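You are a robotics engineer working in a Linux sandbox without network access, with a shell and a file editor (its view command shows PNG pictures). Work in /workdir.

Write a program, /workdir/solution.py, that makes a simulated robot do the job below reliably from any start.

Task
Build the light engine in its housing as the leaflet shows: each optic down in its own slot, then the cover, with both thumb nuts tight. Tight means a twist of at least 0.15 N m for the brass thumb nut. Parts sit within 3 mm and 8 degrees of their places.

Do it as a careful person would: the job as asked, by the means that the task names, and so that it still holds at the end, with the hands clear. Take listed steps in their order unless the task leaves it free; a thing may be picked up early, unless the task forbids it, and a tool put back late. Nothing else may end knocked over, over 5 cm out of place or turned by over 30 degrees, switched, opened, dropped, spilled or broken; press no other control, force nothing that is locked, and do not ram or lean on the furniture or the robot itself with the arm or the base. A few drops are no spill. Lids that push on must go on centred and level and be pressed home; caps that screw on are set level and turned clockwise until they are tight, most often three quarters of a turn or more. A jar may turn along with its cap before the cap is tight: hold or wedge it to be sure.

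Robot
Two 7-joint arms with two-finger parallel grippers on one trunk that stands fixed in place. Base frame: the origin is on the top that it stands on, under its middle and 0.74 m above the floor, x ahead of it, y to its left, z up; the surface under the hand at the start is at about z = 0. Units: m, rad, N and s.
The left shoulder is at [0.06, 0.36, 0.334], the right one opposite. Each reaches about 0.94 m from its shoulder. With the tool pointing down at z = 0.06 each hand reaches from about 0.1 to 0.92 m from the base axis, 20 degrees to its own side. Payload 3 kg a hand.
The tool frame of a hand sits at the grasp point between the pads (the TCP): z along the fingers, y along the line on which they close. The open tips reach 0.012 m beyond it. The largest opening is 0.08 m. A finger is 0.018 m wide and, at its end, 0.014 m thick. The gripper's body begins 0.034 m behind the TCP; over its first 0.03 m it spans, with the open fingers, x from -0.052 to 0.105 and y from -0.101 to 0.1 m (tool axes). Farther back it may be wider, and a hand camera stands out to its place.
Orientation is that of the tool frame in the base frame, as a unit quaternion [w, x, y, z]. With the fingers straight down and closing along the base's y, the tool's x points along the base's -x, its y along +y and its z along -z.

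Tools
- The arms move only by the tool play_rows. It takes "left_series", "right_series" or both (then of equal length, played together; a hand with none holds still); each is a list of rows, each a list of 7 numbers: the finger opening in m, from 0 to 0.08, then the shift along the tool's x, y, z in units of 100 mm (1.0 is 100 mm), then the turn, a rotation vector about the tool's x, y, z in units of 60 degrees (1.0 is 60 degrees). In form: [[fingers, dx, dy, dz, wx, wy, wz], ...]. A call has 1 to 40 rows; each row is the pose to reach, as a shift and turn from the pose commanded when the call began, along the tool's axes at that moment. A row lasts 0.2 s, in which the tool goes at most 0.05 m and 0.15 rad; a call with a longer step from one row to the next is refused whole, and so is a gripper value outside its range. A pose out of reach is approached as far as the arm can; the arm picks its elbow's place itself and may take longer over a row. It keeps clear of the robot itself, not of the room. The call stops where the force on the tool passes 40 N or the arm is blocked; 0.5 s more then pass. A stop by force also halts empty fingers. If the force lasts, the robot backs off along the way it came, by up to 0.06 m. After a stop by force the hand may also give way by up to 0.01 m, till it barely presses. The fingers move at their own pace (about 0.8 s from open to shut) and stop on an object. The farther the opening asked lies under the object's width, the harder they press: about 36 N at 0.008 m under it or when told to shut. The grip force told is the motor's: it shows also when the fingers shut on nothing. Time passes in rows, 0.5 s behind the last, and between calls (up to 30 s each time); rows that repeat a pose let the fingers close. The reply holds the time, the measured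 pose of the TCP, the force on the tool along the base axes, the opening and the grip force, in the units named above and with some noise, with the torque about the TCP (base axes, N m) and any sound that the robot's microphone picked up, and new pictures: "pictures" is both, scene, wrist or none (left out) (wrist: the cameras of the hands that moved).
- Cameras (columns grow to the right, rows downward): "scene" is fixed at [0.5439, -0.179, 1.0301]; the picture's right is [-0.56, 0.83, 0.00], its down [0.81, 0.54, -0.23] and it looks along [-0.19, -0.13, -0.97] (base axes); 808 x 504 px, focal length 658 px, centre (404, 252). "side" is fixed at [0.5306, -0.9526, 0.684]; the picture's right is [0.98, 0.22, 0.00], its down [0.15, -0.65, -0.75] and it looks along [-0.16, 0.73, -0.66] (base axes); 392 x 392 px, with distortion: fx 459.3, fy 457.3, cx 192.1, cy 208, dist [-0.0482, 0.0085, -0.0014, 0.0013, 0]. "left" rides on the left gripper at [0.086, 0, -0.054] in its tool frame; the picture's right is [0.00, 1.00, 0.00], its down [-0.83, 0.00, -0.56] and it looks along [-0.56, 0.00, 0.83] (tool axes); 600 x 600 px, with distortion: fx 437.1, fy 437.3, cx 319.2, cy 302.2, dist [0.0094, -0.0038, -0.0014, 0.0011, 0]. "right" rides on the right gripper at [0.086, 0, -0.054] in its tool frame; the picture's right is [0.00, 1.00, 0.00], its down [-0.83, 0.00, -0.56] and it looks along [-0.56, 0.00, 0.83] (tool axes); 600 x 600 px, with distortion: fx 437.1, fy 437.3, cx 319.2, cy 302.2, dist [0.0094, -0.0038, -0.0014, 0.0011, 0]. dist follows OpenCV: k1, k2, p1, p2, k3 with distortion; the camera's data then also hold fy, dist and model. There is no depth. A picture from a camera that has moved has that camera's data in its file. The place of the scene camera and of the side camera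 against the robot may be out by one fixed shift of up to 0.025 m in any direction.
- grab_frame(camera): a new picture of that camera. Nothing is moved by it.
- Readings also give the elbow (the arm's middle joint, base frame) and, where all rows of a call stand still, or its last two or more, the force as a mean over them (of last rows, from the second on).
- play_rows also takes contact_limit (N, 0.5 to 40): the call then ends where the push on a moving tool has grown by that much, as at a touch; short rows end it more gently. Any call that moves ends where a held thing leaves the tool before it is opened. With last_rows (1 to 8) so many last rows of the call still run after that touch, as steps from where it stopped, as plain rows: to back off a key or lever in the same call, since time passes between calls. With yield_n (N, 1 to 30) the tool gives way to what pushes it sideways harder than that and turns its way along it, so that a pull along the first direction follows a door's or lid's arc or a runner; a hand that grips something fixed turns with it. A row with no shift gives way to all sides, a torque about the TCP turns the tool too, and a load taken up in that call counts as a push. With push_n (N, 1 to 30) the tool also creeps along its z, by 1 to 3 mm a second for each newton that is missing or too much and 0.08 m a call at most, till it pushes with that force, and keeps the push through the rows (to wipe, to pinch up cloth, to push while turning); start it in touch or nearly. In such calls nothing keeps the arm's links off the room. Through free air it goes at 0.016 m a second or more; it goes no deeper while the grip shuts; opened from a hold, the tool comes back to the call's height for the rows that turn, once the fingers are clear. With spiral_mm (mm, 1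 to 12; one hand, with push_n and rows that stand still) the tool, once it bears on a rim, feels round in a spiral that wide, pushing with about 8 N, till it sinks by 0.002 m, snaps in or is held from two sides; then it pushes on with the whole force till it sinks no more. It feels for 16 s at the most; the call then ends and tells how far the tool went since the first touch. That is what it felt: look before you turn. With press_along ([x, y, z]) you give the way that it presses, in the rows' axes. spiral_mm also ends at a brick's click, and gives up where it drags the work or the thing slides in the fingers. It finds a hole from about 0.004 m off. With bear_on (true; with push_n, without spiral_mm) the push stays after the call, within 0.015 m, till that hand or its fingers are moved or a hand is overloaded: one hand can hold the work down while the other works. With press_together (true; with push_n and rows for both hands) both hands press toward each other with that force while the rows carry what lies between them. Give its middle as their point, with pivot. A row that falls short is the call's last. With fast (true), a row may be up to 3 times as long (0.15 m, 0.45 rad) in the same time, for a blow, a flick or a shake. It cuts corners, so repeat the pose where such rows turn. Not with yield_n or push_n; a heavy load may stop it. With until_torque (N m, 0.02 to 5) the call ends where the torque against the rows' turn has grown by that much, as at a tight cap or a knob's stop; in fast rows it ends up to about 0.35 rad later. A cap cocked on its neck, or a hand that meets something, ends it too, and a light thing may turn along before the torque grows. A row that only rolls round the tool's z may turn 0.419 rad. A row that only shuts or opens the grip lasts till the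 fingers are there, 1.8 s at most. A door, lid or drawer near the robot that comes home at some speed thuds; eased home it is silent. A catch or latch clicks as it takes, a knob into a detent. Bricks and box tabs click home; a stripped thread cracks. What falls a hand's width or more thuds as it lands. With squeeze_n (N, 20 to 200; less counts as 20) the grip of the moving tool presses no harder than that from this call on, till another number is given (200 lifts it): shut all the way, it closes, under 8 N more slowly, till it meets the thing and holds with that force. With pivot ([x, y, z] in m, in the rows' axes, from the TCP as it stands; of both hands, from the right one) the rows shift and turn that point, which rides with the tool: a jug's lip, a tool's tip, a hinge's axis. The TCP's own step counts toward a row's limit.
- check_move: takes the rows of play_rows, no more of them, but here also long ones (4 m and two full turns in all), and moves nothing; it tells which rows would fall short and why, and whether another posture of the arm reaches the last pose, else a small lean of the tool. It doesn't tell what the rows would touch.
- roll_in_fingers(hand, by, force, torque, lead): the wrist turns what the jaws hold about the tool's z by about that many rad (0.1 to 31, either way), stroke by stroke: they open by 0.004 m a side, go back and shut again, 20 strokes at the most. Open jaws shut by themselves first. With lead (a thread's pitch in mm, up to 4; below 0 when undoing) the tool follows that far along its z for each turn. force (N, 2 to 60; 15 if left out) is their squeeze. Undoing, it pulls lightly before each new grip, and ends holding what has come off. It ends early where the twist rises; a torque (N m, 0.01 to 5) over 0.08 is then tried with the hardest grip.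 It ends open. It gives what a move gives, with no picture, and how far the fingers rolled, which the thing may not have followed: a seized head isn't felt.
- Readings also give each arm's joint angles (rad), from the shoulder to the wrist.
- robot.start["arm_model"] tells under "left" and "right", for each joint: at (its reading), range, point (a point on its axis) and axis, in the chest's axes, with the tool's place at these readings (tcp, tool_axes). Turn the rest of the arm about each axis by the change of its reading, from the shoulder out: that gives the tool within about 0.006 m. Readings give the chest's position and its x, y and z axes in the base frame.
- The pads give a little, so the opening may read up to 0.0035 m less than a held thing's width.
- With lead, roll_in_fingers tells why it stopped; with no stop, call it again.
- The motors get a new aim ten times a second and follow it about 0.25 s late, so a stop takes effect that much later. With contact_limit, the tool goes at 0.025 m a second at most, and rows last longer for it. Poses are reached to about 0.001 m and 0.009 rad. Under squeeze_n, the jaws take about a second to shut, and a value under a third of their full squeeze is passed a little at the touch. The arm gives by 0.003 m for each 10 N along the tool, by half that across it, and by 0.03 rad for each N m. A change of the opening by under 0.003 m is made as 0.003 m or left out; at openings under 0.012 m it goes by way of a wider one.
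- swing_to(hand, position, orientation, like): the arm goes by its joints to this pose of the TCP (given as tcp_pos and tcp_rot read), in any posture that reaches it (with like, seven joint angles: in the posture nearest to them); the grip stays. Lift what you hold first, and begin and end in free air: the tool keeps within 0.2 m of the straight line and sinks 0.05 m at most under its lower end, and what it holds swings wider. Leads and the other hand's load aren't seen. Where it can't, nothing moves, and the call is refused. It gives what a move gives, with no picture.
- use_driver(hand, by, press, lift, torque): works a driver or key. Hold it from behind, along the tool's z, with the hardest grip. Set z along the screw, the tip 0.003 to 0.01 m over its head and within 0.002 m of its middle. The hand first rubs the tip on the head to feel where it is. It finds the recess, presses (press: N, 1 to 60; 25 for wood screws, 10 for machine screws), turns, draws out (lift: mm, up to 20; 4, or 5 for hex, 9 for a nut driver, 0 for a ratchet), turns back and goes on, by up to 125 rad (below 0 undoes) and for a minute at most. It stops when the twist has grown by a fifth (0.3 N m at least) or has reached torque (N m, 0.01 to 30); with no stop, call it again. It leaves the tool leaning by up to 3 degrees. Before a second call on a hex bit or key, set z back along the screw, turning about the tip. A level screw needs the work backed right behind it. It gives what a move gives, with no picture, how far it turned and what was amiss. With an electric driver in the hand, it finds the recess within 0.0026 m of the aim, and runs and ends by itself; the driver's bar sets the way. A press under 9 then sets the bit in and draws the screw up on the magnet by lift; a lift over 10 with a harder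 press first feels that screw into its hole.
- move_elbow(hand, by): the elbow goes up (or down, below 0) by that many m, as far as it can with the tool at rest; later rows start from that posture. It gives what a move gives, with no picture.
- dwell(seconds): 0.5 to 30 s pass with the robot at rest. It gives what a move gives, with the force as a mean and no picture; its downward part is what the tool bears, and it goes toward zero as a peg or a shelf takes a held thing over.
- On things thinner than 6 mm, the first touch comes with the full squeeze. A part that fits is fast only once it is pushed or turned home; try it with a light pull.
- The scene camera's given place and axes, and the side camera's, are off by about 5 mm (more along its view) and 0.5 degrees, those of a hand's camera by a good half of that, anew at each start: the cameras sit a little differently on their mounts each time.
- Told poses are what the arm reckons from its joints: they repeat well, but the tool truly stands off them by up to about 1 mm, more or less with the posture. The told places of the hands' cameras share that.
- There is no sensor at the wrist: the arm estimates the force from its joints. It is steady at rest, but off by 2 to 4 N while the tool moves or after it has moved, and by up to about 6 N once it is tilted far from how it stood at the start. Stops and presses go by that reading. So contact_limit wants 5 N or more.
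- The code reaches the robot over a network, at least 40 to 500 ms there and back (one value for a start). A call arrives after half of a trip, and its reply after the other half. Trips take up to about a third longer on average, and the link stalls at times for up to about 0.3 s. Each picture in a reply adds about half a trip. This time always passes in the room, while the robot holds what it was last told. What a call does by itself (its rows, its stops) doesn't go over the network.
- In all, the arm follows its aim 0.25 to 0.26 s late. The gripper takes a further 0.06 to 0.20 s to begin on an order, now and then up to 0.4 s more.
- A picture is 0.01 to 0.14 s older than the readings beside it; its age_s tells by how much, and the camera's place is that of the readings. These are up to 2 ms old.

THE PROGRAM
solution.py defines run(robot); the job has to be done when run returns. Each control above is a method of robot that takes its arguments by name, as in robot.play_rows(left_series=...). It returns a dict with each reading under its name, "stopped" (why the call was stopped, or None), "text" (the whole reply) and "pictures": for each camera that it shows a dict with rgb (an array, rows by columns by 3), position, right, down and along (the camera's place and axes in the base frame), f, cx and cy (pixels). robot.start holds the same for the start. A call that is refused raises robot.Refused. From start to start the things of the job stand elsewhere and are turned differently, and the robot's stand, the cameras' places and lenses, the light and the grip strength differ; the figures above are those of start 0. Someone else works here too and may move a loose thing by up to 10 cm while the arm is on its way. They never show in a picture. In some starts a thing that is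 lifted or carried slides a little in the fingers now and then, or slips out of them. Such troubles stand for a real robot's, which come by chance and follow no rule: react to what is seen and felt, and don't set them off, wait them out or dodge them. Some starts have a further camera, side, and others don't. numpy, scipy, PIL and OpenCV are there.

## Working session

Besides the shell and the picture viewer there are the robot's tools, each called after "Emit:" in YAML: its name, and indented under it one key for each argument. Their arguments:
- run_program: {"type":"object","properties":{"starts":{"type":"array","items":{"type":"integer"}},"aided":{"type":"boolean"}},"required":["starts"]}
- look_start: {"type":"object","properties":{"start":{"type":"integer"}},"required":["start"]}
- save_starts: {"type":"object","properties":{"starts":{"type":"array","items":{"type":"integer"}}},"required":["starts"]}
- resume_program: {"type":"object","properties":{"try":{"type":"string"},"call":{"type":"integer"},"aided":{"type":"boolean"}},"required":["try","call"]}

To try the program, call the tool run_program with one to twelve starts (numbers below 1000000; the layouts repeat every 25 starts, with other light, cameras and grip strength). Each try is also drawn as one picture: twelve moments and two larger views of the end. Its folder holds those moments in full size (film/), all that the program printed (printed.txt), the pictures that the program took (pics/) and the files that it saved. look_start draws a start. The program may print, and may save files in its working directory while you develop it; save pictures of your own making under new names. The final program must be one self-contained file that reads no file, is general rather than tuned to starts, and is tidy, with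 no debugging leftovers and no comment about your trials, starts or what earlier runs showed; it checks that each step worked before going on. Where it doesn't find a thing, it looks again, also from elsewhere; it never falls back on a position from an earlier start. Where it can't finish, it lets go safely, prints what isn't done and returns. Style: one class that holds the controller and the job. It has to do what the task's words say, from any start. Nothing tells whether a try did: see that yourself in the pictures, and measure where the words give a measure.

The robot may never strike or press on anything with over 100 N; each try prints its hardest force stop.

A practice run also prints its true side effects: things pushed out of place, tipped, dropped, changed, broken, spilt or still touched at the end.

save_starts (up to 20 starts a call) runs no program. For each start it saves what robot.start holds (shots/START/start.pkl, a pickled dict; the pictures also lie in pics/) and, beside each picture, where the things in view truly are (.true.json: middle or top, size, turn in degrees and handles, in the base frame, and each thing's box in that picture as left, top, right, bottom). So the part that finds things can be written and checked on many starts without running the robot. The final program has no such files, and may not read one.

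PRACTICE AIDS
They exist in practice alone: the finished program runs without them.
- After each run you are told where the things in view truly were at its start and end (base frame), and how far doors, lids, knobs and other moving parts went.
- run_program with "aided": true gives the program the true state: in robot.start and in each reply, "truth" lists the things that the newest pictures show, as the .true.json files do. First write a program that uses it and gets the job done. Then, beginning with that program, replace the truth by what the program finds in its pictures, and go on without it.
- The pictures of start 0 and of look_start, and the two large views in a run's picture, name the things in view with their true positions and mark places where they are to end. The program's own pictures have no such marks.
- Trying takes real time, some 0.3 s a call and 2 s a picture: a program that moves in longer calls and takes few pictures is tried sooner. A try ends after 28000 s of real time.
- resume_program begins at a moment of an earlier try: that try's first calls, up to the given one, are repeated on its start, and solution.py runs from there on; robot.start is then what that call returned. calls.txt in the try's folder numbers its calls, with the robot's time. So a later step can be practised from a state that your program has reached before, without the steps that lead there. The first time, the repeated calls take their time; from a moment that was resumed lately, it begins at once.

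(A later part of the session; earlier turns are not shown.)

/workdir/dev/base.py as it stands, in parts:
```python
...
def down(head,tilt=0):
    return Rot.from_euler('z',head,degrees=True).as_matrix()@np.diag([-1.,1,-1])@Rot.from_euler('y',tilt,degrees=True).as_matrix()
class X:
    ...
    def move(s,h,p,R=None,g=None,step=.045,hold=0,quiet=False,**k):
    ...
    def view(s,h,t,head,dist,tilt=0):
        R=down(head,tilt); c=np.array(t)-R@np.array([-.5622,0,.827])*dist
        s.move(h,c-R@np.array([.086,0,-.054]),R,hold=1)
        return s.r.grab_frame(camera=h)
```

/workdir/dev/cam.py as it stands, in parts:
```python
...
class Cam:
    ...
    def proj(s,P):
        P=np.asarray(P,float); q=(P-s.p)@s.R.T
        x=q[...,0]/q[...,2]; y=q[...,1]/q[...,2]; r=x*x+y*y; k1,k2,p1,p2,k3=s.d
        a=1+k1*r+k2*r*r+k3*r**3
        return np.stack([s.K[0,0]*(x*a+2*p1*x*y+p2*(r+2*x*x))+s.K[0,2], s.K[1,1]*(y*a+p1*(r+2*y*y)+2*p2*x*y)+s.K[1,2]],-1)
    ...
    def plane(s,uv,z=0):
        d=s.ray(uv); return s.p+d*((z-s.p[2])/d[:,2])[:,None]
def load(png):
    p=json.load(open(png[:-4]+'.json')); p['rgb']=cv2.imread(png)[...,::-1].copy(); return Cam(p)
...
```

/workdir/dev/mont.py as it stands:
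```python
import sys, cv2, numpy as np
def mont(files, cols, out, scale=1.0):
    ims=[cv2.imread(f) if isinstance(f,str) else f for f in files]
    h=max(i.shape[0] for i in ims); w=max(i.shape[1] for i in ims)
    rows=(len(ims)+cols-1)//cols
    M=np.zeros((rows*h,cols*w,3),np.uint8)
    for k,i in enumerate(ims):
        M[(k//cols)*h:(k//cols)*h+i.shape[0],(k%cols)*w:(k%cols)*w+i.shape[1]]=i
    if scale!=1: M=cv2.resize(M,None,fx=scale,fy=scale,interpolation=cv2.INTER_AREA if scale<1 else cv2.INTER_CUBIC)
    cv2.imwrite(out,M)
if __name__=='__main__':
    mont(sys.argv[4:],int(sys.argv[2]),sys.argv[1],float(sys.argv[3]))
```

View /workdir/view/m2.png

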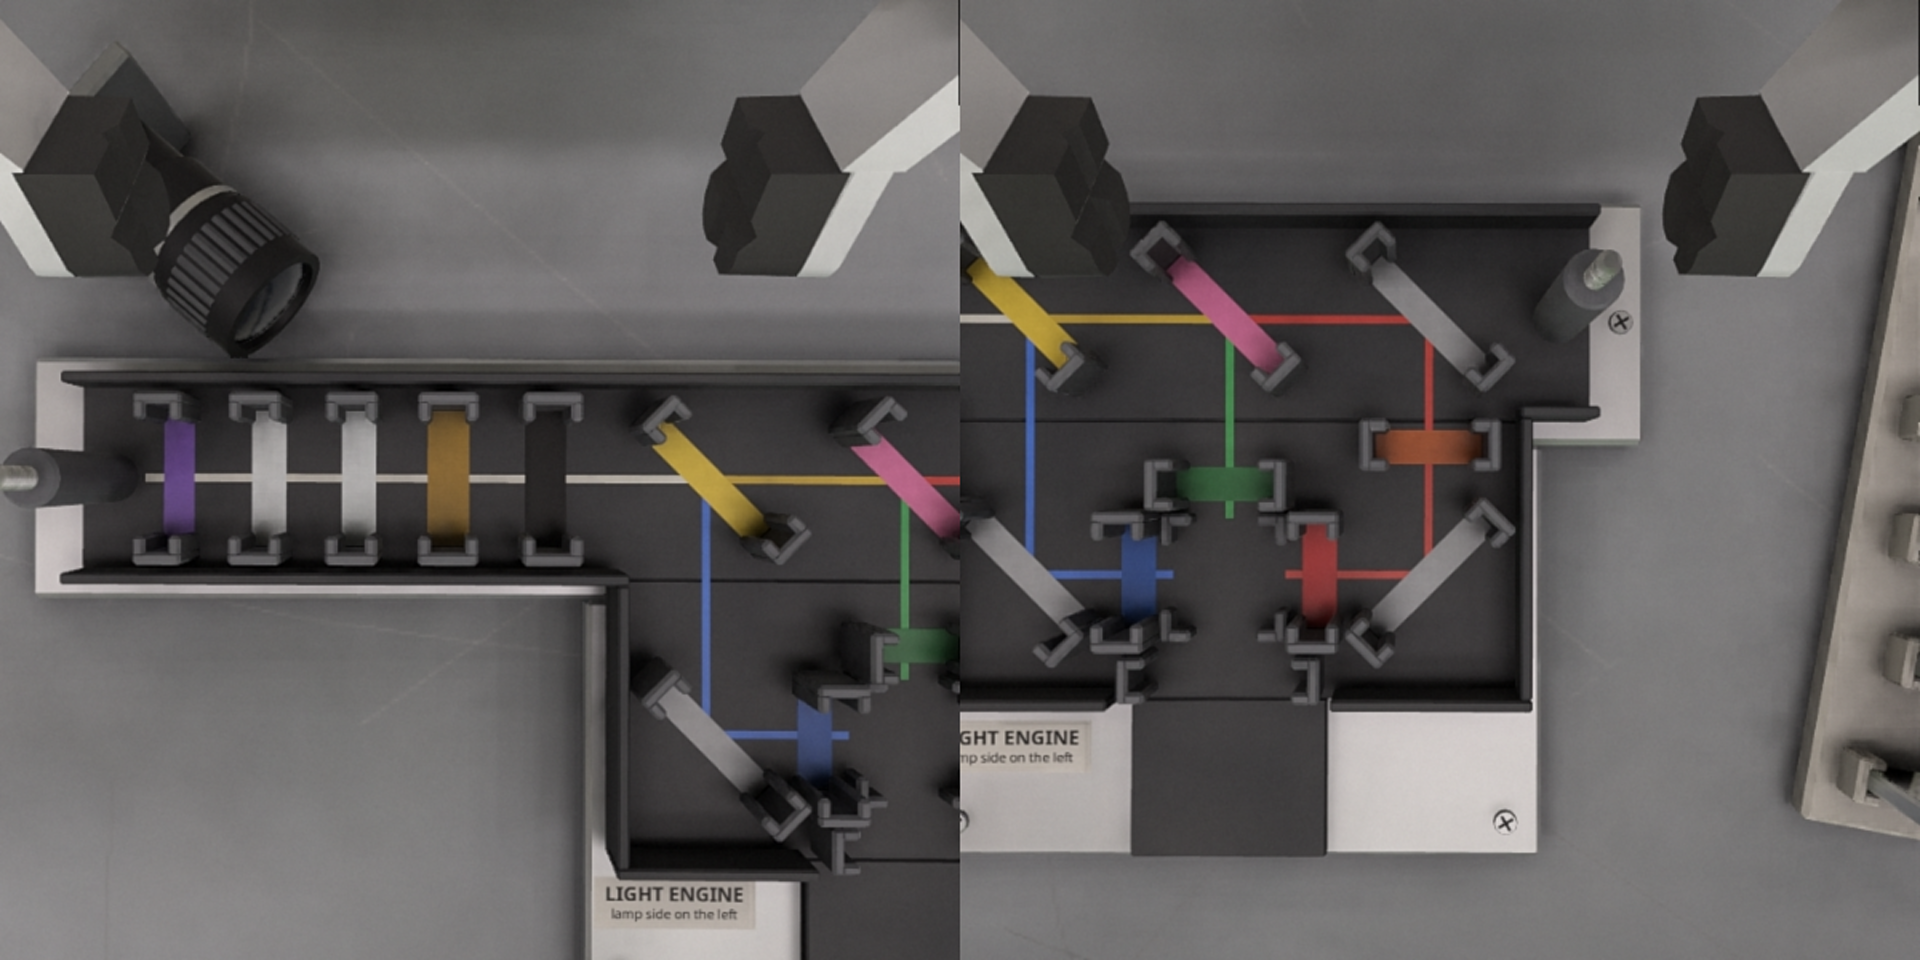

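```bash
cd /workdir; python3 - <<'E'
import sys; sys.path.insert(0,'dev')
from mont import *
from cam import *
ims=[]
res=0.0035
xs=np.arange(0.95,-0.3,-res); ys=np.arange(0.72,-0.72,-res)
G=np.stack([*np.meshgrid(xs,ys,indexing='ij'),np.zeros((len(xs),len(ys)))],-1)
for s in range(25):
    c=load(f'shots/{s}/pics/000_scene.png')
    uv=c.proj(G).astype(np.float32)
    im=cv2.remap(cv2.GaussianBlur(c.rgb[...,::-1],(0,0),.7),uv[...,0],uv[...,1],cv2.INTER_LINEAR)
    for y in (.36,-.36):
        cv2.circle(im,(int((.72-y)/res),int((.95-.06)/res)),int(.27/res),(0,0,255),1)
    cv2.putText(im,str(s),(5,20),0,.7,(0,255,255),2)
    ims.append(im)
mont(ims,5,'view/m1.png')
E
```

```text
(no output)
```

View /workdir/view/m1.png

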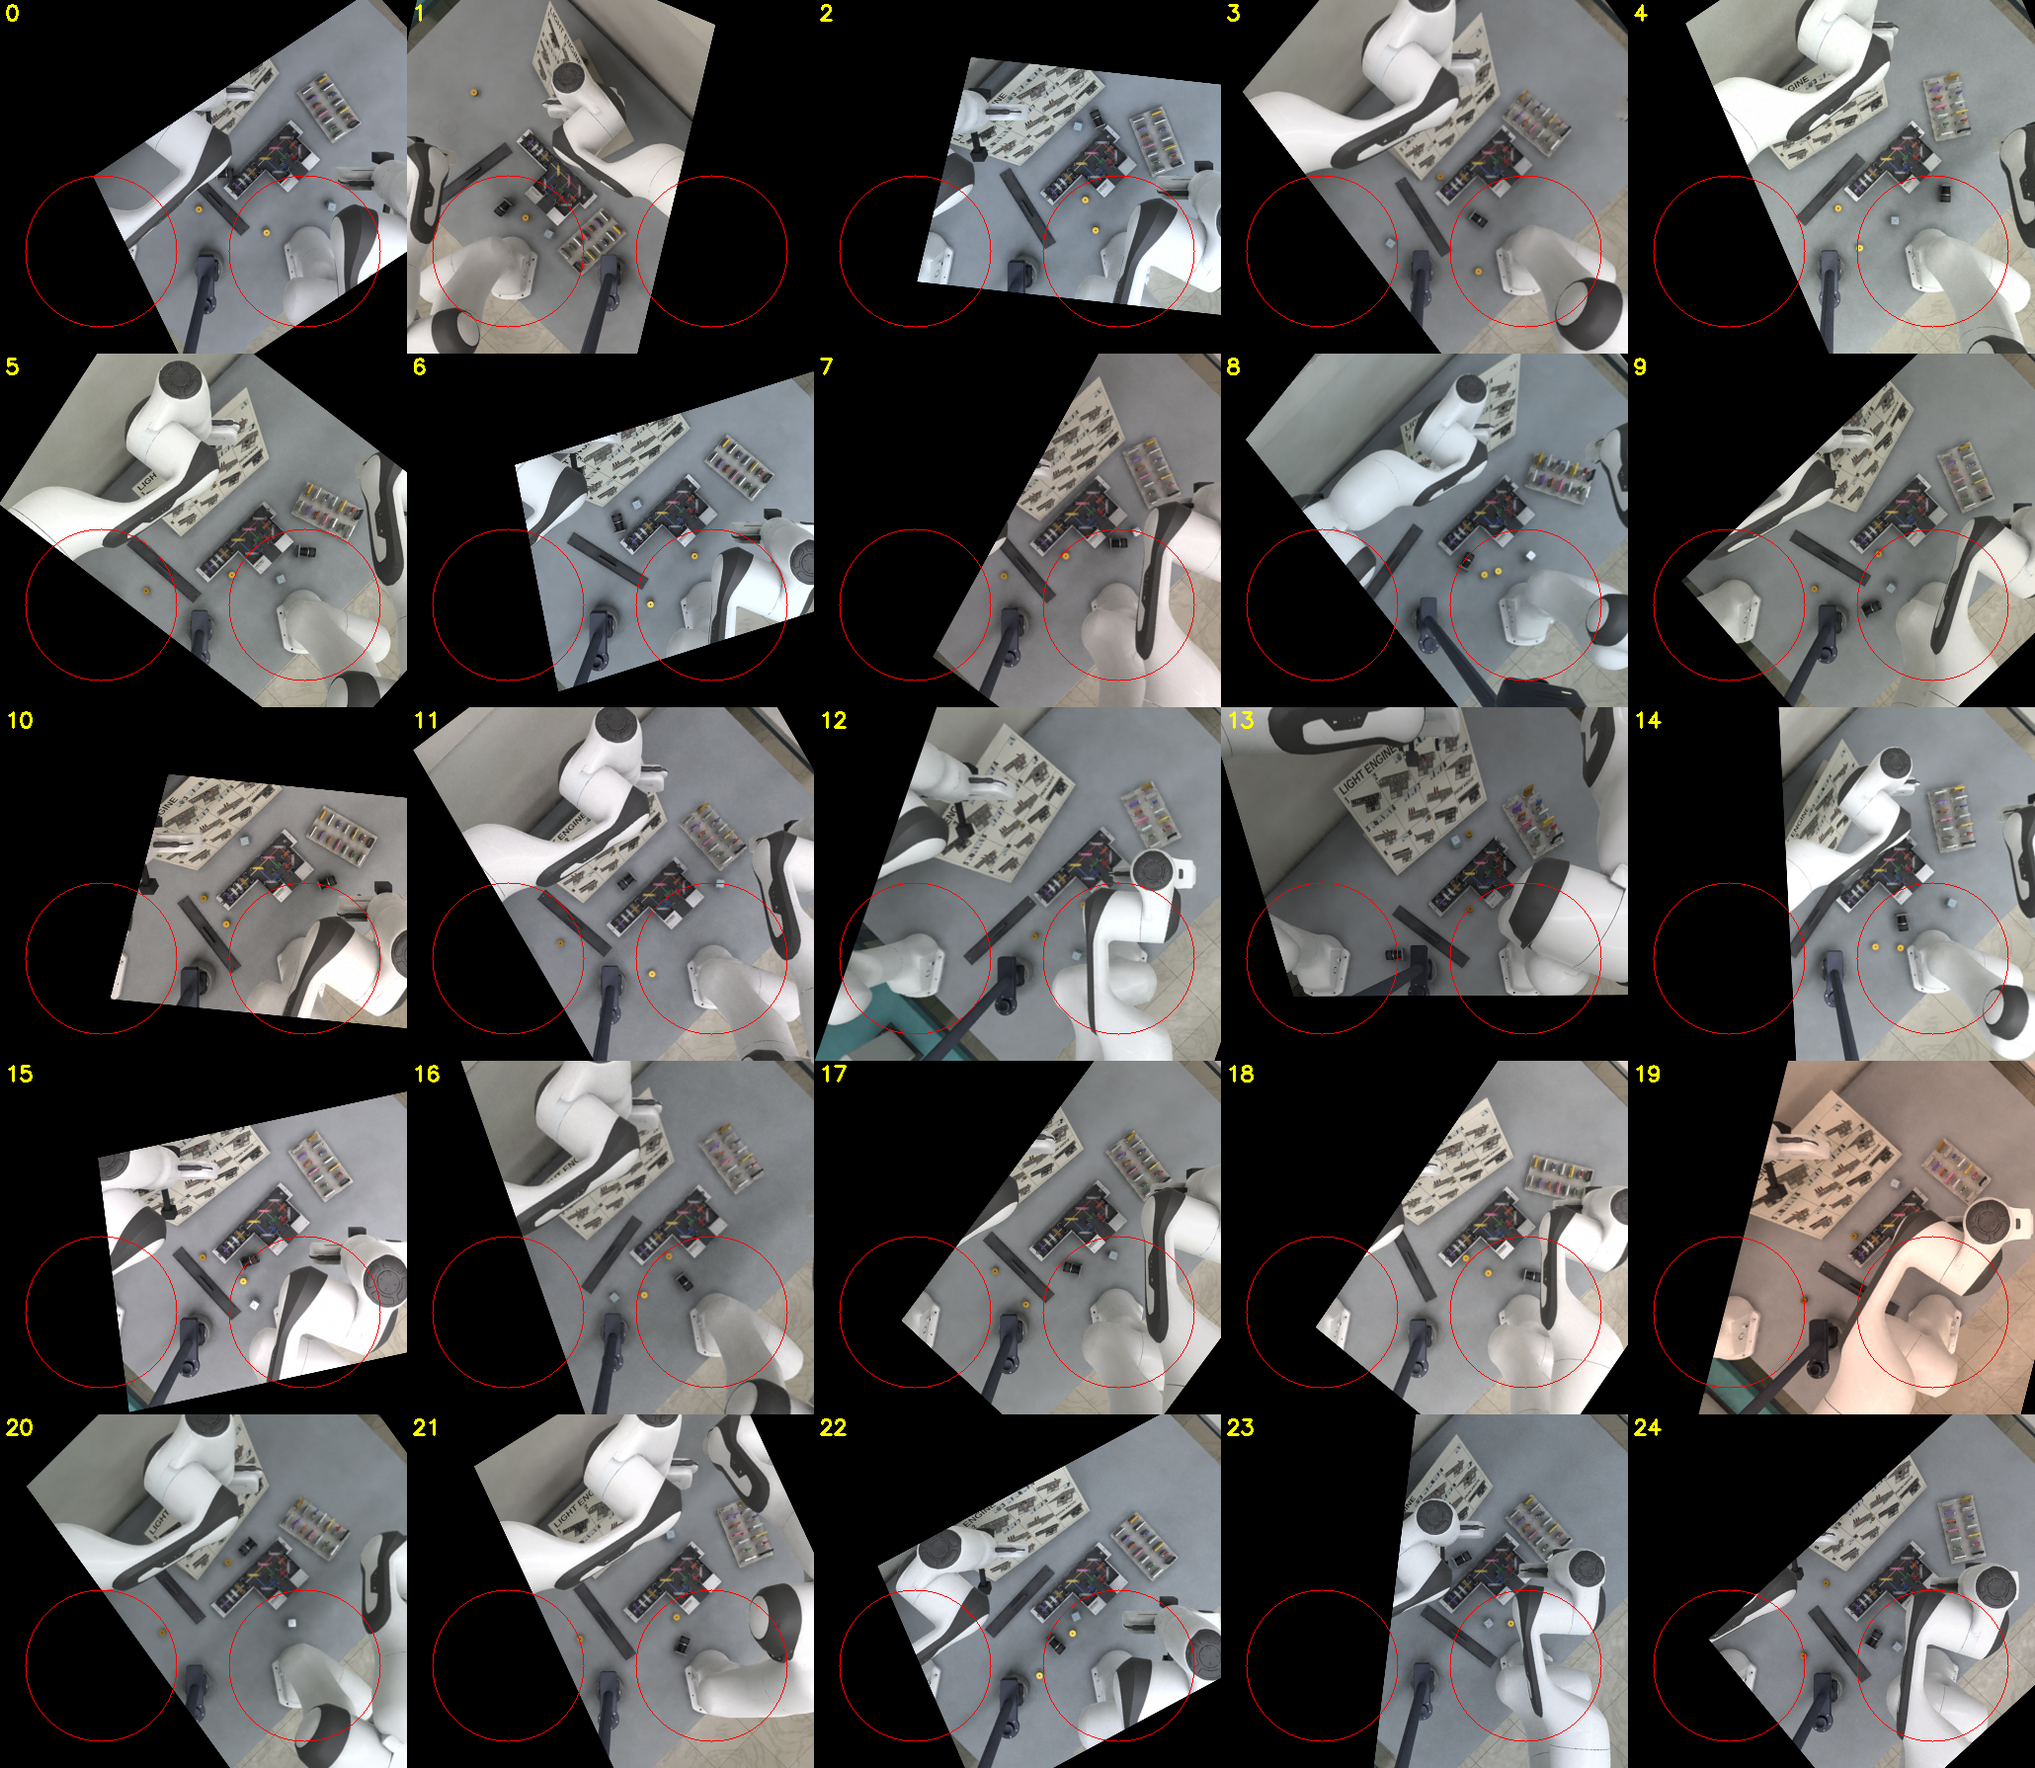

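```bash
cd /workdir; cat >> dev/base.py <<'E'
    def check(s,h,poses,g=.08):
        p0,R0=s.cmd[h]
        rows=[[g,*(R0.T@(np.array(p)-p0)*10),*(Rot.from_matrix(R0.T@R).as_rotvec()/(np.pi/3))] for p,R in poses]
        try: return s.r.check_move(**{h+'_series':[[float(v) for v in r] for r in rows]})
        except s.r.Refused as e: return {'text':'REFUSED '+str(e)}
E
cat dev/base.py > solution.py; cat >> solution.py <<'E'
def run(robot):
    x=X(robot)
    r=x.check('right',[([.3,-.36,.2],down(0)),([.3,-.36,.02],down(0))]); print(r)
    for rad in (.28,.26,.24,.22,.2,.17,.14):
      for hd in (0,90):
        r=x.check('right',[([.06+rad,-.36,.15],down(hd)),([.06+rad,-.36,.02],down(hd))]); print(rad,hd,r['text'])
    for p in ([.2,0],[.14,0],[.1,0],[.05,0],[0,0],[.056,.098],[.04,-.133],[.2,.3],[.3,.4]):
      for hd in (0,90):
        r=x.check('right',[([.3,-.1,.25],down(hd)),([*p,.2],down(hd)),([*p,.02],down(hd))]); print(p,hd,r['text'])
    for p in ([.056,.098],[.04,-.133],[.15,-.257],[.212,-.432],[.2,-.383],[.128,-.222]):
      for hd in (0,-90):
        r=x.check('left',[([.3,-.0,.25],down(hd)),([*p,.15],down(hd)),([*p,.02],down(hd))]); print('L',p,hd,r['text'])
    x.move('left',[.33,.08,.3],down(0),g=.03)
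    for head,tilt,d in ((90,-40,.25),(90,-30,.36)):
        x.view('right',[.33,.08,.31],head,d,tilt)
    x.move('left',[.33,.08,.3],down(-90),g=.03)
    for head,tilt,d in ((90,-30,.36),(90,-45,.2)):
        x.view('right',[.33,.08,.31],head,d,tilt)
    x.move('left',[.33,.08,.3],down(-90),g=0,hold=5)
    robot.grab_frame(camera='right');robot.grab_frame(camera='left')
    x.move('left',[.33,.08,.3],down(-50),g=0.06,hold=5)
    robot.grab_frame(camera='right');robot.grab_frame(camera='side')
E
```

```text
(no output)
```

Emit:
run_program:
  starts: [0]

```text
start 0: the program ran to its end; ended at 20 s after 61 calls; force stops 0; side effects: none; picture: runs/004_start0/film.png
truly, at the start (base frame, m): ultraviolet filter middle [0.593, -0.366, 0.027], turned -55.0 degrees; lens array middle [0.514, -0.421, 0.027], turned -55.0 degrees; lens array middle [0.578, -0.457, 0.027], turned -55.0 degrees; polarising converter middle [0.657, -0.402, 0.027], turned -55.0 degrees; condenser middle [0.499, -0.512, 0.027], turned -55.0 degrees; yellow colour splitter middle [0.552, -0.475, 0.027], turned -55.0 degrees; pink colour splitter middle [0.54, -0.403, 0.027], turned -55.0 degrees; fold mirror middle [0.462, -0.458, 0.027], turned -55.0 degrees; fold mirror middle [0.631, -0.42, 0.027], turned -55.0 degrees; fold mirror middle [0.619, -0.348, 0.027], turned -55.0 degrees; relay lens middle [0.567, -0.384, 0.027], turned -55.0 degrees; blue picture panel middle [0.604, -0.438, 0.034], turned -55.0 degrees; green picture panel middle [0.488, -0.439, 0.034], turned -55.0 degrees; red picture panel middle [0.526, -0.493, 0.034], turned -55.0 degrees; cross prism middle [0.212, -0.432, 0.017], turned -13.0 degrees; flanged objective middle [0.327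, -0.057, 0.02], turned 4.0 degrees
truly, at the end (base frame, m): ultraviolet filter middle [0.593, -0.366, 0.027], turned -55.0 degrees; lens array middle [0.514, -0.421, 0.027], turned -55.0 degrees; lens array middle [0.578, -0.457, 0.027], turned -55.0 degrees; polarising converter middle [0.657, -0.402, 0.027], turned -55.0 degrees; condenser middle [0.499, -0.512, 0.027], turned -55.0 degrees; yellow colour splitter middle [0.552, -0.475, 0.027], turned -55.0 degrees; pink colour splitter middle [0.54, -0.403, 0.027], turned -55.0 degrees; fold mirror middle [0.462, -0.458, 0.027], turned -55.0 degrees; fold mirror middle [0.631, -0.42, 0.027], turned -55.0 degrees; fold mirror middle [0.619, -0.348, 0.027], turned -55.0 degrees; relay lens middle [0.567, -0.384, 0.027], turned -55.0 degrees; blue picture panel middle [0.604, -0.438, 0.034], turned -55.0 degrees; green picture panel middle [0.488, -0.439, 0.034], turned -55.0 degrees; red picture panel middle [0.526, -0.493, 0.034], turned -55.0 degrees; cross prism middle [0.212, -0.432, 0.017], turned -13.0 degrees; flanged objective middle [0.327, -0.057, 0.02], turned 4.0 degrees
)
L [0.212, -0.432] 0 left hand would fall short: row 2, 3 (row 2: the arm would meet the other arm; short by 0.1 m and 0.0 rad; no clear posture reaches the last pose from here)
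L [0.212, -0.432] -90 left hand would fall short: row 2, 3 (row 2: the arm would meet the other arm; short by 0.102 m and 0.0 rad; no clear posture reaches the last pose from here)
L [0.2, -0.383] 0 left hand would fall short: row 2, 3 (row 2: the arm would meet the other arm; short by 0.068 m and 0.0 rad; no clear posture reaches the last pose from here)
L [0.2, -0.383] -90 left hand would fall short: row 2, 3 (row 2: the arm would meet the other arm; short by 0.067 m and 0.0 rad; no clear posture reaches the last pose from here)
L [0.128, -0.222] 0 left hand would fall short: row 2, 3 (row 2: the arm would meet the other arm; short by 0.034 m and 0.0 rad; no clear posture reaches the last pose from here)
L [0.128, -0.222] -90 left hand would fall short: row 2, 3 (row 2: the arm would meet the other arm; short by 0.034 m and 0.0 rad; no clear posture reaches the last pose from here; it does with the tool turned by [0.0, 0.262, 0.0] rad about the base axes)
left at [0.3296 0.0798 0.2998] err [-0.4 -0.2 -0.2] [0. 0. 2.] F [-3.9, -1.1, 0.3] gap 0.03 0.0 [0.759, -0.45, 0.044, 2.618, 0.023, 0.972, 0.787]
right at [ 0.3299 -0.0595  0.3921] err [-0.1     0.4735  0.1508] [-3.6121  0.8457  1.8137] F [0.5, -1.7, -0.9] gap 0.08 0.1 [0.864, -0.723, -0.154, 2.737, 0.625, 0.731, -1.239]
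right at [ 0.3296 -0.1428  0.4631] err [-0.4    -0.1416  0.2283] [ 5.8045  3.83   -3.3659] F [0.8, -0.4, -0.8] gap 0.08 0.2 [0.677, -0.878, -0.164, 2.592, 0.349, 1.154, -1.112]
left at [0.3295 0.0805 0.2994] err [-0.5  0.5 -0.6] [ 2.8289  0.     -2.8289] F [-0.9, -0.5, 1.1] gap 0.03 0.0 [1.054, -0.464, -0.243, 2.616, -0.133, 0.983, -0.665]
right at [ 0.3296 -0.1426  0.463 ] err [-0.4     0.0584  0.1283] [ 4.4394  2.4645 -3.7326] F [0.8, -0.3, -0.8] gap 0.08 0.0 [0.677, -0.878, -0.164, 2.592, 0.349, 1.154, -1.112]
right at [ 0.3296 -0.0178  0.3707] err [-0.4    -0.3324  0.6242] [ 2.6613  3.4709 -4.6845] F [0.5, -1.3, -0.9] gap 0.08 0.1 [1.019, -0.607, -0.195, 2.735, 0.833, 0.543, -1.368]
left at [0.3298 0.0798 0.2994] err [-0.2 -0.2 -0.6] [ 2.8289  0.     -0.    ] F [-1.7, 1.3, 0.9] gap 0.0 27.8 [1.054, -0.461, -0.243, 2.615, -0.131, 0.983, -0.661]
left at [0.3294 0.0803 0.2995] err [-0.6  0.3 -0.5] [ 0.8453  1.8128 -0.9522] F [0.7, -0.5, -0.2] gap 0.0596 0.1 [0.918, -0.452, -0.11, 2.618, -0.059, 0.976, -0.021]
```

```bash
cd /workdir; d=$(ls -d runs/* | tail -1); ls $d/pics | grep png | tr '\n' ' '; cut -c1-420 $d/printed.txt
```

```text
000_left.png 000_right.png 000_scene.png 000_side.png 049_right.png 051_right.png 055_right.png 057_right.png 059_right.png 060_left.png 063_right.png 064_side.png {'stopped': None, 'text': "right hand would fall short: row 1, 2 (row 1: the arm would meet the robot's body; short by 0.027 m and 0.0 rad; another posture of the arm reaches the last pose)", 'right hand would fall short': "row 1, 2 (row 1: the arm would meet the robot's body; short by 0.027 m and 0.0 rad; another posture of the arm reaches the last pose)", 'pictures': {}}
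0.28 0 every row is in reach
0.28 90 every row is in reach
0.26 0 right hand would fall short: row 1, 2 (row 1: the arm would meet the robot's body; short by 0.019 m and 0.0 rad; another posture of the arm reaches the last pose)
0.26 90 right hand would fall short: row 1, 2 (row 1: the arm would meet the robot's body; short by 0.027 m and 0.175 rad; another posture of the arm reaches the last pose)
0.24 0 right hand would fall short: row 1, 2 (row 1: the arm would meet the robot's body; short by 0.055 m and 0.0 rad; another posture of the arm reaches the last pose)
0.24 90 right hand would fall short: row 1, 2 (row 1: the arm would meet the robot's body; short by 0.05 m and 0.297 rad; another posture of the arm reaches the last pose)
0.22 0 right hand would fall short: row 1, 2 (row 1: the arm would meet the robot's body; short by 0.078 m and 0.0 rad; another posture of the arm reaches the last pose)
0.22 90 right hand would fall short: row 1, 2 (row 1: the arm would meet the robot's body; short by 0.069 m and 0.401 rad; another posture of the arm reaches the last pose)
0.2 0 right hand would fall short: row 1, 2 (row 1: the arm would meet the robot's body; short by 0.098 m and 0.0 rad; no clear posture reaches the last pose from here; it does with the tool turned by [-0.192, 0.192, 0.0] rad about the base axes)
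0.2 90 right hand would fall short: row 1, 2 (row 1: the arm would meet the robot's body; short by 0.084 m and 0.489 rad; no clear posture reaches the last pose from here; it does with the tool turned by [-0.192, 0.192, 0.0] rad about the base axes)
0.17 0 right hand would fall short: row 1, 2 (row 1: the arm would meet the robot's body; short by 0.11 m and 0.0 rad; no clear posture reaches the last pose from here; it does with the tool turned by [0.0, 0.524, 0.0] rad about the base axes)
0.17 90 right hand would fall short: row 1, 2 (row 1: joint 4 at its end (1 is at the shoulder); short by 0.104 m and 0.576 rad; no clear posture reaches the last pose from here; it does with the tool turned by [0.0, 0.524, 0.0] rad about the base axes)
0.14 0 right hand would fall short: row 1, 2 (row 1: the arm would meet the robot's body; short by 0.139 m and 0.0 rad; no clear posture reaches the last pose from here)
0.14 90 right hand would fall short: row 1, 2 (row 1: joint 2, 4 at its end (1 is at the shoulder); short by 0.126 m and 0.646 rad; no clear posture reaches the last pose from here)
[0.2, 0] 0 every row is in reach
[0.2, 0] 90 every row is in reach
[0.14, 0] 0 right hand would fall short: row 3 (row 3: the arm would meet the robot's body; short by 0.007 m and 0.0 rad; no clear posture reaches the last pose from here; it does with the tool turned by [-0.192, 0.192, 0.0] rad about the base axes)
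[0.14, 0] 90 every row is in reach
[0.1, 0] 0 right hand would fall short: row 3 (row 3: the arm would meet the robot's body; short by 0.141 m and 0.0 rad; no clear posture reaches the last pose from here; it does with the tool turned by [-0.367, 0.367, 0.0] rad about the base axes)
[0.1, 0] 90 right hand would fall short: row 3 (row 3: the arm would meet the robot's body; short by 0.128 m and 0.0 rad; no clear posture reaches the last pose from here)
[0.05, 0] 0 right hand would fall short: row 2, 3 (row 2: the arm would meet the robot's body; short by 0.056 m and 0.0 rad; no clear posture reaches the last pose from here)
[0.05, 0] 90 right hand would fall short: row 2, 3 (row 2: the arm would meet the robot's body; short by 0.04 m and 0.0 rad; no clear posture reaches the last pose from here)
[0, 0] 0 right hand would fall short: row 2, 3 (row 2: the arm would meet the robot's body; short by 0.099 m and 0.0 rad; no clear posture reaches the last pose from here)
[0, 0] 90 right hand would fall short: row 2, 3 (row 2: the arm would meet the robot's body; short by 0.086 m and 0.0 rad; no clear posture reaches the last pose from here)
[0.056, 0.098] 0 right hand would fall short: row 2, 3 (row 2: the arm would meet the robot's body; short by 0.011 m and 0.0 rad; another posture of the arm reaches the last pose)
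[0.056, 0.098] 90 right hand would fall short: row 2, 3 (row 2: the arm would meet the robot's body; short by 0.011 m and 0.0 rad; no clear posture reaches the last pose from here; it does with the tool turned by [-0.192, 0.192, 0.0] rad about the base axes)
[0.04, -0.133] 0 right hand would fall short: row 2, 3 (row 2: joint 2, 4 at its end (1 is at the shoulder); short by 0.056 m and 0.0 rad; another posture of the arm reaches the last pose)
[0.04, -0.133] 90 right hand would fall short: row 2, 3 (row 2: joint 2, 4 at its end (1 is at the shoulder); short by 0.056 m and 0.0 rad; another posture of the arm reaches the last pose)
[0.2, 0.3] 0 right hand would fall short: row 2, 3 (row 2: the arm would meet the other arm; short by 0.023 m and 0.0 rad; no clear posture reaches the last pose from here)
[0.2, 0.3] 90 right hand would fall short: row 2, 3 (row 2: the arm would meet the other arm; short by 0.023 m and 0.0 rad; no clear posture reaches the last pose from here)
[0.3, 0.4] 0 every row is in reach
[0.3, 0.4] 90 every row is in reach
L [0.056, 0.098] 0 every row is in reach
L [0.056, 0.098] -90 every row is in reach
L [0.04, -0.133] 0 left hand would fall short: row 2, 3 (row 2: the arm would meet the robot's body; short by 0.01 m and 0.0 rad; no clear posture reaches the last pose from here; it does with the tool turned by [0.0, 0.262, 0.0] rad about the base axes)
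L [0.04, -0.133] -90 every row is in reach
L [0.15, -0.257] 0 left hand would fall short: row 2, 3 (row 2: the arm would meet the other arm; short by 0.038 m and 0.0 rad; no clear posture reaches the last pose from here)
L [0.15, -0.257] -90 left hand would fall short: row 2, 3 (row 2: the arm would meet the other arm; short by 0.038 m and 0.0 rad; no clear posture reaches the last pose from here; it does with the tool turned by [-0.524, 0.0, 0.0] rad about the base axes)
L [0.212, -0.432] 0 left hand would fall short: row 2, 3 (row 2: the arm would meet the other arm; short by 0.1 m and 0.0 rad; no clear posture reaches the last pose from here)
L [0.212, -0.432] -90 left hand would fall short: row 2, 3 (row 2: the arm would meet the other arm; short by 0.102 m and 0.0 rad; no clear posture reaches the last pose from here)
L [0.2, -0.383] 0 left hand would fall short: row 2, 3 (row 2: the arm would meet the other arm; short by 0.068 m and 0.0 rad; no clear posture reaches the last pose from here)
L [0.2, -0.383] -90 left hand would fall short: row 2, 3 (row 2: the arm would meet the other arm; short by 0.067 m and 0.0 rad; no clear posture reaches the last pose from here)
L [0.128, -0.222] 0 left hand would fall short: row 2, 3 (row 2: the arm would meet the other arm; short by 0.034 m and 0.0 rad; no clear posture reaches the last pose from here)
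L [0.128, -0.222] -90 left hand would fall short: row 2, 3 (row 2: the arm would meet the other arm; short by 0.034 m and 0.0 rad; no clear posture reaches the last pose from here; it does with the tool turned by [0.0, 0.262, 0.0] rad about the base axes)
left at [0.3296 0.0798 0.2998] err [-0.4 -0.2 -0.2] [0. 0. 2.] F [-3.9, -1.1, 0.3] gap 0.03 0.0 [0.759, -0.45, 0.044, 2.618, 0.023, 0.972, 0.787]
right at [ 0.3299 -0.0595  0.3921] err [-0.1     0.4735  0.1508] [-3.6121  0.8457  1.8137] F [0.5, -1.7, -0.9] gap 0.08 0.1 [0.864, -0.723, -0.154, 2.737, 0.625, 0.731, -1.239]
right at [ 0.3296 -0.1428  0.4631] err [-0.4    -0.1416  0.2283] [ 5.8045  3.83   -3.3659] F [0.8, -0.4, -0.8] gap 0.08 0.2 [0.677, -0.878, -0.164, 2.592, 0.349, 1.154, -1.112]
left at [0.3295 0.0805 0.2994] err [-0.5  0.5 -0.6] [ 2.8289  0.     -2.8289] F [-0.9, -0.5, 1.1] gap 0.03 0.0 [1.054, -0.464, -0.243, 2.616, -0.133, 0.983, -0.665]
right at [ 0.3296 -0.1426  0.463 ] err [-0.4     0.0584  0.1283] [ 4.4394  2.4645 -3.7326] F [0.8, -0.3, -0.8] gap 0.08 0.0 [0.677, -0.878, -0.164, 2.592, 0.349, 1.154, -1.112]
right at [ 0.3296 -0.0178  0.3707] err [-0.4    -0.3324  0.6242] [ 2.6613  3.4709 -4.6845] F [0.5, -1.3, -0.9] gap 0.08 0.1 [1.019, -0.607, -0.195, 2.735, 0.833, 0.543, -1.368]
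left at [0.3298 0.0798 0.2994] err [-0.2 -0.2 -0.6] [ 2.8289  0.     -0.    ] F [-1.7, 1.3, 0.9] gap 0.0 27.8 [1.054, -0.461, -0.243, 2.615, -0.131, 0.983, -0.661]
left at [0.3294 0.0803 0.2995] err [-0.6  0.3 -0.5] [ 0.8453  1.8128 -0.9522] F [0.7, -0.5, -0.2] gap 0.0596 0.1 [0.918, -0.452, -0.11, 2.618, -0.059, 0.976, -0.021]
```

```bash
cd /workdir; cat > dev/show.py <<'E'
import sys,glob; sys.path.insert(0,'/workdir/dev')
from mont import *
# show.py run cols scale ids...
run=sorted(glob.glob('/workdir/runs/*'))[-1] if sys.argv[1]=='last' else glob.glob(f'/workdir/runs/{int(sys.argv[1]):03d}_*')[0]
ims=[]
for n in sys.argv[4:]:
    for f in sorted(glob.glob(f'{run}/pics/{int(n):03d}_*.png')):
        i=cv2.imread(f)
        if 'left' in f or 'right' in f: i=i[::-1,::-1].copy()
        cv2.putText(i,n,(3,14),0,.5,(0,255,255),1)
        ims.append(i)
mont(ims,int(sys.argv[2]),'/workdir/view/m1.png',float(sys.argv[3]))
E
python3 dev/show.py last 3 1 49 51 55 57 59 63
```

```text
(no output)
```

View /workdir/view/m1.png

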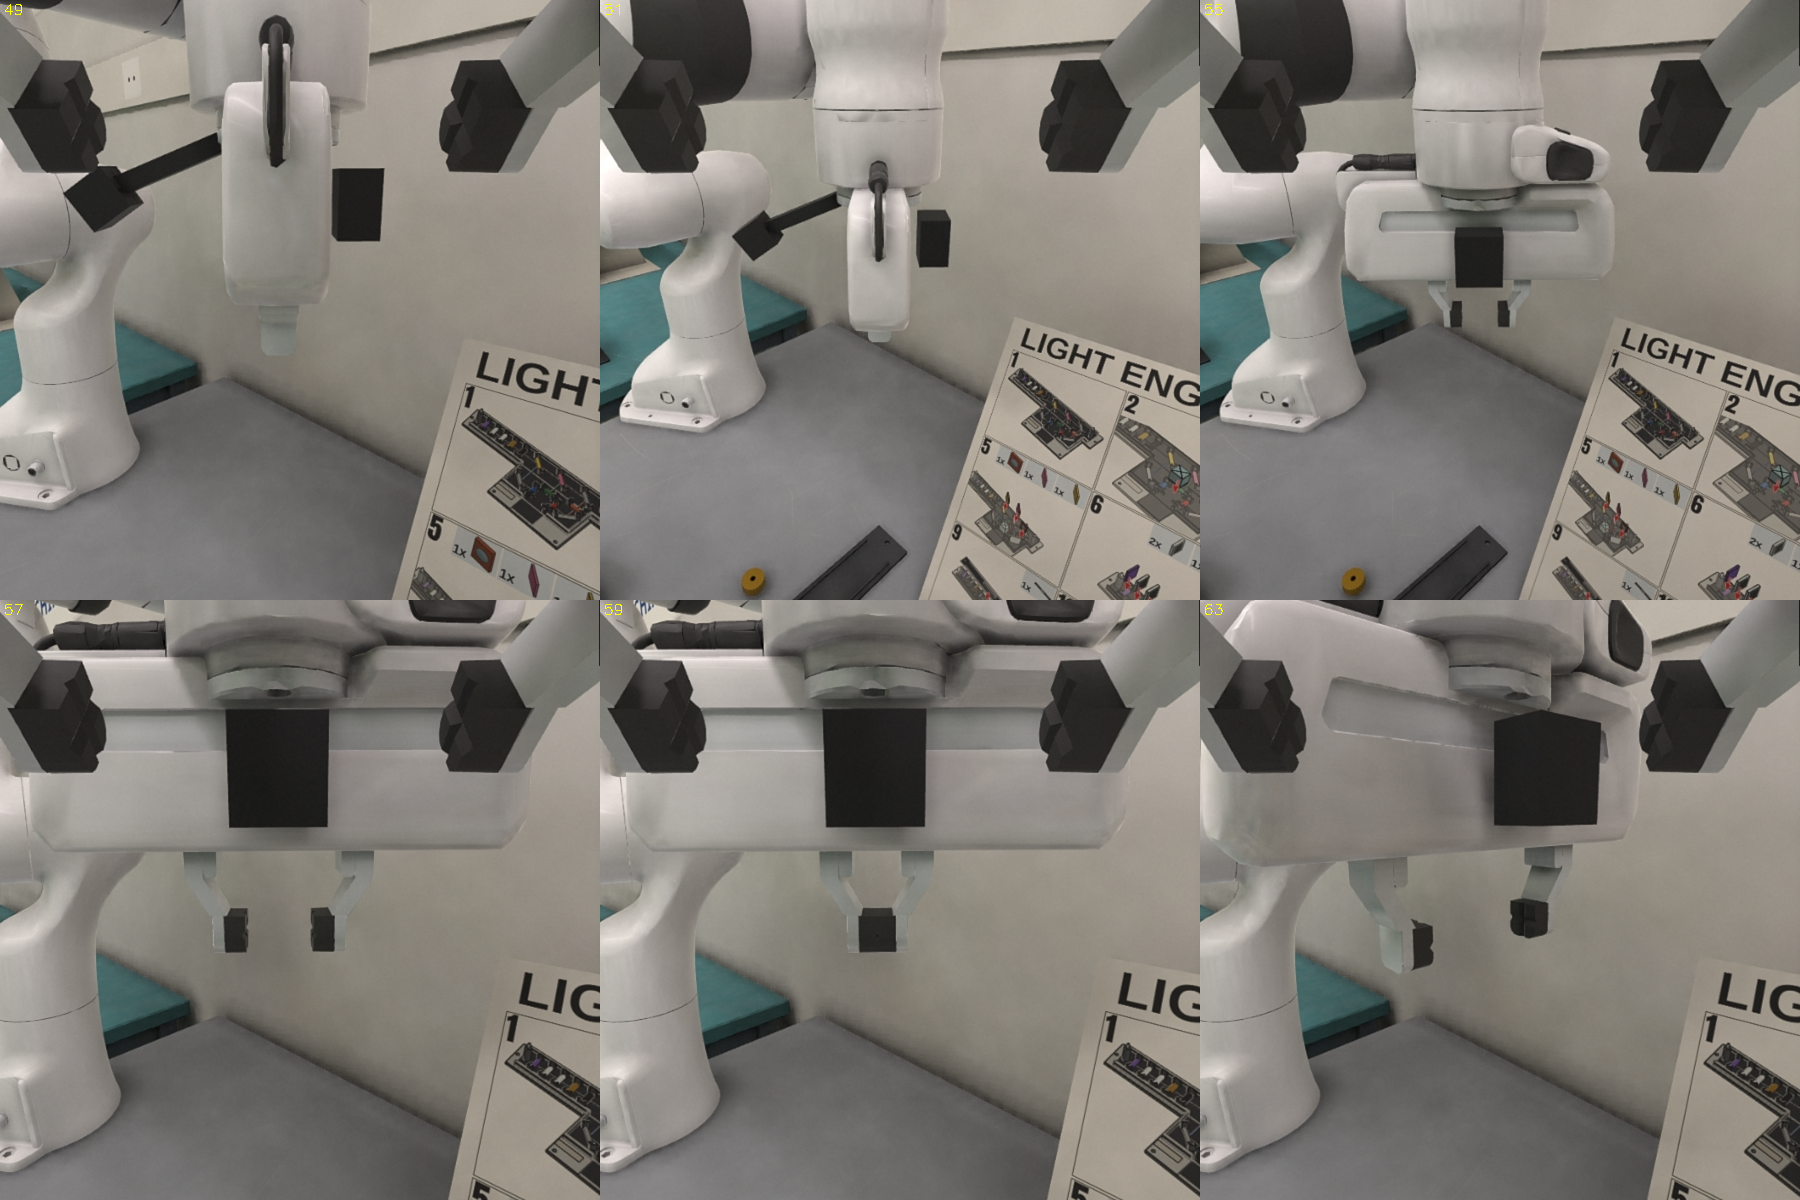

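```bash
cd /workdir; python3 - <<'E'
import sys; sys.path.insert(0,'dev')
from cam import *
np.set_printoptions(precision=3,suppress=True)
c=load('shots/6/pics/000_scene.png')
print(c.plane([[447,265],[418,330],[586,241],[645,225],[454,178],[575,110],[546,324],[297,335]],.01))
E
cat dev/base.py > solution.py; cat >> solution.py <<'E'
def run(robot):
    x=X(robot)
    x.move('left',[.29,.16,.52],down(-45))
    o=np.array([.39,-.29,0]); u=np.array([.707,-.707,0]); v=np.array([.707,.707,0])
    def V(name,t,head,d,tilt):
        r=x.view('right',t,head,d,tilt); print(name)
    V('h',o-.05*u+.04*v,45,.33,34)
    for a,b in ((0,0),(.05,.0),(.06,.06),(0,.06),(-.05,0),(-.06,.06),(-.12,.06),(-.18,.06)):
        V('h',o+a*u+b*v,45,.185,34)
    for a,b,h in ((-.13,.06,45),(-.13,.06,135),(-.13,.06,90),(-.1,.06,-45),(0,.03,-45),(0,.02,0),(0,.02,45),(0,.02,90),(0,.03,135),(0,.03,170)):
        V('h',o+a*u+b*v,h,.18,0)
    V('h',o-.05*u+.04*v,90,.3,10)
    c=np.array([.56,-.46,.02]); w=np.array([.643,.766,0])
    V('rack',c,50,.28,34)
    for a in (-.06,.06):
        V('rack',c+a*w,50,.19,34)
    for a,h in ((.06,50),(-.06,50),(-.06,-40),(.06,-40),(.06,-110),(-.06,-110)):
        V('rack',c+a*w,h,.17,0)
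    for h,t in ((-20,0),(45,34),(60,0),(130,0)):
        V('prism',[.411,-.114,.02],h,.17,t)
    for h,t in ((160,0),(106,0),(106,34),(16,34),(16,0),(-30,0)):
        V('obj',[.345,-.046,.02],h,.17,t)
    for p,h,t,d in (([.23,.01,0],30,34,.3),([.23,.01,0],30,0,.18),([.23,.01,0],120,0,.18),([.27,.09,0],120,20,.18),([.18,-.08,0],120,34,.16),([.18,-.08,0],80,10,.14)):
        V('cover',p,h,d,t)
E
```

```text
[[ 0.377 -0.267  0.01 ]
 [ 0.486 -0.28   0.01 ]
 [ 0.275 -0.07   0.01 ]
 [ 0.223  0.012  0.01 ]
 [ 0.239 -0.297  0.01 ]
 [ 0.07  -0.142  0.01 ]
 [ 0.419 -0.096  0.01 ]
 [ 0.549 -0.453  0.01 ]]
```

Emit:
run_program:
  starts: [6]

```text
start 6: the program ran to its end; ended at 116 s after 91 calls; force stops 0; side effects: none; picture: runs/005_start6/film.png
truly, at the start (base frame, m): ultraviolet filter middle [0.555, -0.405, 0.027], turned -40.0 degrees; lens array middle [0.493, -0.478, 0.027], turned -40.0 degrees; lens array middle [0.564, -0.496, 0.027], turned -40.0 degrees; polarising converter middle [0.626, -0.423, 0.027], turned -40.0 degrees; condenser middle [0.502, -0.569, 0.027], turned -40.0 degrees; yellow colour splitter middle [0.543, -0.521, 0.027], turned -40.0 degrees; pink colour splitter middle [0.513, -0.454, 0.027], turned -40.0 degrees; fold mirror middle [0.452, -0.527, 0.027], turned -40.0 degrees; fold mirror middle [0.605, -0.447, 0.027], turned -40.0 degrees; fold mirror middle [0.575, -0.38, 0.027], turned -40.0 degrees; relay lens middle [0.534, -0.429, 0.027], turned -40.0 degrees; blue picture panel middle [0.585, -0.472, 0.034], turned -40.0 degrees; green picture panel middle [0.472, -0.502, 0.034], turned -40.0 degrees; red picture panel middle [0.523, -0.545, 0.034], turned -40.0 degrees; cross prism middle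 [0.411, -0.114, 0.017], turned -153.0 degrees; flanged objective middle [0.345, -0.046, 0.02], turned 106.0 degrees
truly, at the end (base frame, m): ultraviolet filter middle [0.555, -0.405, 0.027], turned -40.0 degrees; lens array middle [0.493, -0.478, 0.027], turned -40.0 degrees; lens array middle [0.564, -0.496, 0.027], turned -40.0 degrees; polarising converter middle [0.626, -0.423, 0.027], turned -40.0 degrees; condenser middle [0.502, -0.569, 0.027], turned -40.0 degrees; yellow colour splitter middle [0.543, -0.521, 0.027], turned -40.0 degrees; pink colour splitter middle [0.513, -0.454, 0.027], turned -40.0 degrees; fold mirror middle [0.452, -0.527, 0.027], turned -40.0 degrees; fold mirror middle [0.605, -0.447, 0.027], turned -40.0 degrees; fold mirror middle [0.575, -0.38, 0.027], turned -40.0 degrees; relay lens middle [0.534, -0.429, 0.027], turned -40.0 degrees; blue picture panel middle [0.585, -0.472, 0.034], turned -40.0 degrees; green picture panel middle [0.472, -0.502, 0.034], turned -40.0 degrees; red picture panel middle [0.523, -0.545, 0.034], turned -40.0 degrees; cross prism middle [0.411, -0.114, 0.017], turned -153.0 degrees; flanged objective middle [0.34, 0.054, 0.02], turned 111.0 degrees
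.206]
prism
right at [ 0.4069 -0.1224  0.1063] err [ 0.687  -0.1087 -0.29  ] [-0.2678  4.462   1.7566] F [0.7, 0.0, 0.7] gap 0.08 0.1 [-0.466, 0.206, 0.986, 2.644, -0.428, 0.419, -0.145]
prism
right at [ 0.4176 -0.122   0.1063] err [ 0.446  -0.6659 -0.29  ] [0.     0.     1.7051] F [-0.5, -0.7, 1.9] gap 0.08 0.0 [-0.698, 0.382, 1.166, 2.583, -0.75, 0.525, -1.15]
prism
right at [ 0.3543 -0.0496  0.1061] err [ 0.3034 -0.3255 -0.49  ] [ 4.2854  1.2747 -0.626 ] F [-0.1, -0.7, 0.6] gap 0.08 0.0 [-0.55, 0.456, 1.229, 2.58, -0.864, 0.572, -1.374]
obj
right at [ 0.3481 -0.0546  0.1065] err [ 0.461   0.6031 -0.09  ] [-1.5973  1.2036 -5.4585] F [1.0, -0.2, 0.5] gap 0.08 0.0 [-0.422, 0.283, 1.129, 2.632, -0.604, 0.463, -0.6]
obj
right at [ 0.3338 -0.0071  0.0972] err [-0.0413 -0.0151  0.0599] [-0.7984 -0.4084  1.2474] F [0.5, -0.5, 2.1] gap 0.08 0.0 [0.232, 0.518, 0.836, 2.225, -0.833, 1.234, -0.201]
obj
right at [ 0.384  -0.0344  0.0973] err [0.0849 0.4413 0.1599] [ 1.8645  1.1759 -4.9809] F [-1.3, -0.3, 2.8] gap 0.08 0.1 [-0.009, 0.557, 0.724, 2.126, -0.117, 1.136, 0.539]
obj
right at [ 0.3364 -0.0488  0.1065] err [ 0.6031 -0.161  -0.09  ] [ 3.9594  0.5565 -4.5057] F [1.4, 0.5, 0.5] gap 0.08 0.1 [0.026, 0.134, 0.77, 2.67, -0.244, 0.38, 0.744]
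obj
right at [ 0.3368 -0.0412  0.1061] err [ 0.0913  0.013  -0.49  ] [ 1.9316 -0.5176 -0.3111] F [-0.2, -0.2, 0.2] gap 0.08 0.0 [0.178, 0.134, 0.637, 2.655, -0.211, 0.384, 1.531]
obj
right at [0.2649 0.0298 0.2068] err [ 0.2494 -0.2055 -0.3391] [-1.2151 -1.3062 -2.6813] F [-0.3, -1.4, 2.3] gap 0.08 0.0 [0.091, 0.264, 0.92, 2.18, 0.077, 1.323, 0.489]
cover
right at [0.2172 0.0027 0.0951] err [0.3601 0.298  0.24  ] [-1.0357  3.8652 -3.5539] F [-0.2, 0.2, 0.1] gap 0.08 0.0 [0.262, 0.138, 0.831, 2.73, -0.307, 0.337, 0.859]
cover
right at [ 0.2374 -0.0032  0.0946] err [-0.198  -0.0399 -0.26  ] [ 3.4629 -1.9993  2.7057] F [-0.7, -0.6, 0.2] gap 0.08 0.0 [-0.087, 0.244, 1.073, 2.698, -0.604, 0.384, -0.557]
cover
right at [0.2608 0.1061 0.094 ] err [-0.1178  0.3691 -0.3366] [-3.8605  3.5554  4.494 ] F [1.1, 0.3, 1.5] gap 0.08 0.0 [0.461, 0.553, 0.789, 2.147, -0.789, 1.016, -0.309]
cover
right at [ 0.1598 -0.0447  0.067 ] err [ 0.0598  0.209  -0.1402] [2.3594 4.7232 3.0946] F [0.8, 0.0, 2.6] gap 0.08 0.0 [0.487, 0.356, 0.871, 2.574, -0.777, 1.012, -0.059]
cover
right at [ 0.1832 -0.0624  0.0593] err [ 0.0901 -0.0371 -0.2752] [ 0.8205 -4.0988 -1.3075] F [1.2, 0.0, 2.0] gap 0.08 0.1 [0.216, 0.183, 0.855, 2.82, -0.504, 0.414, 0.164]
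cover
```

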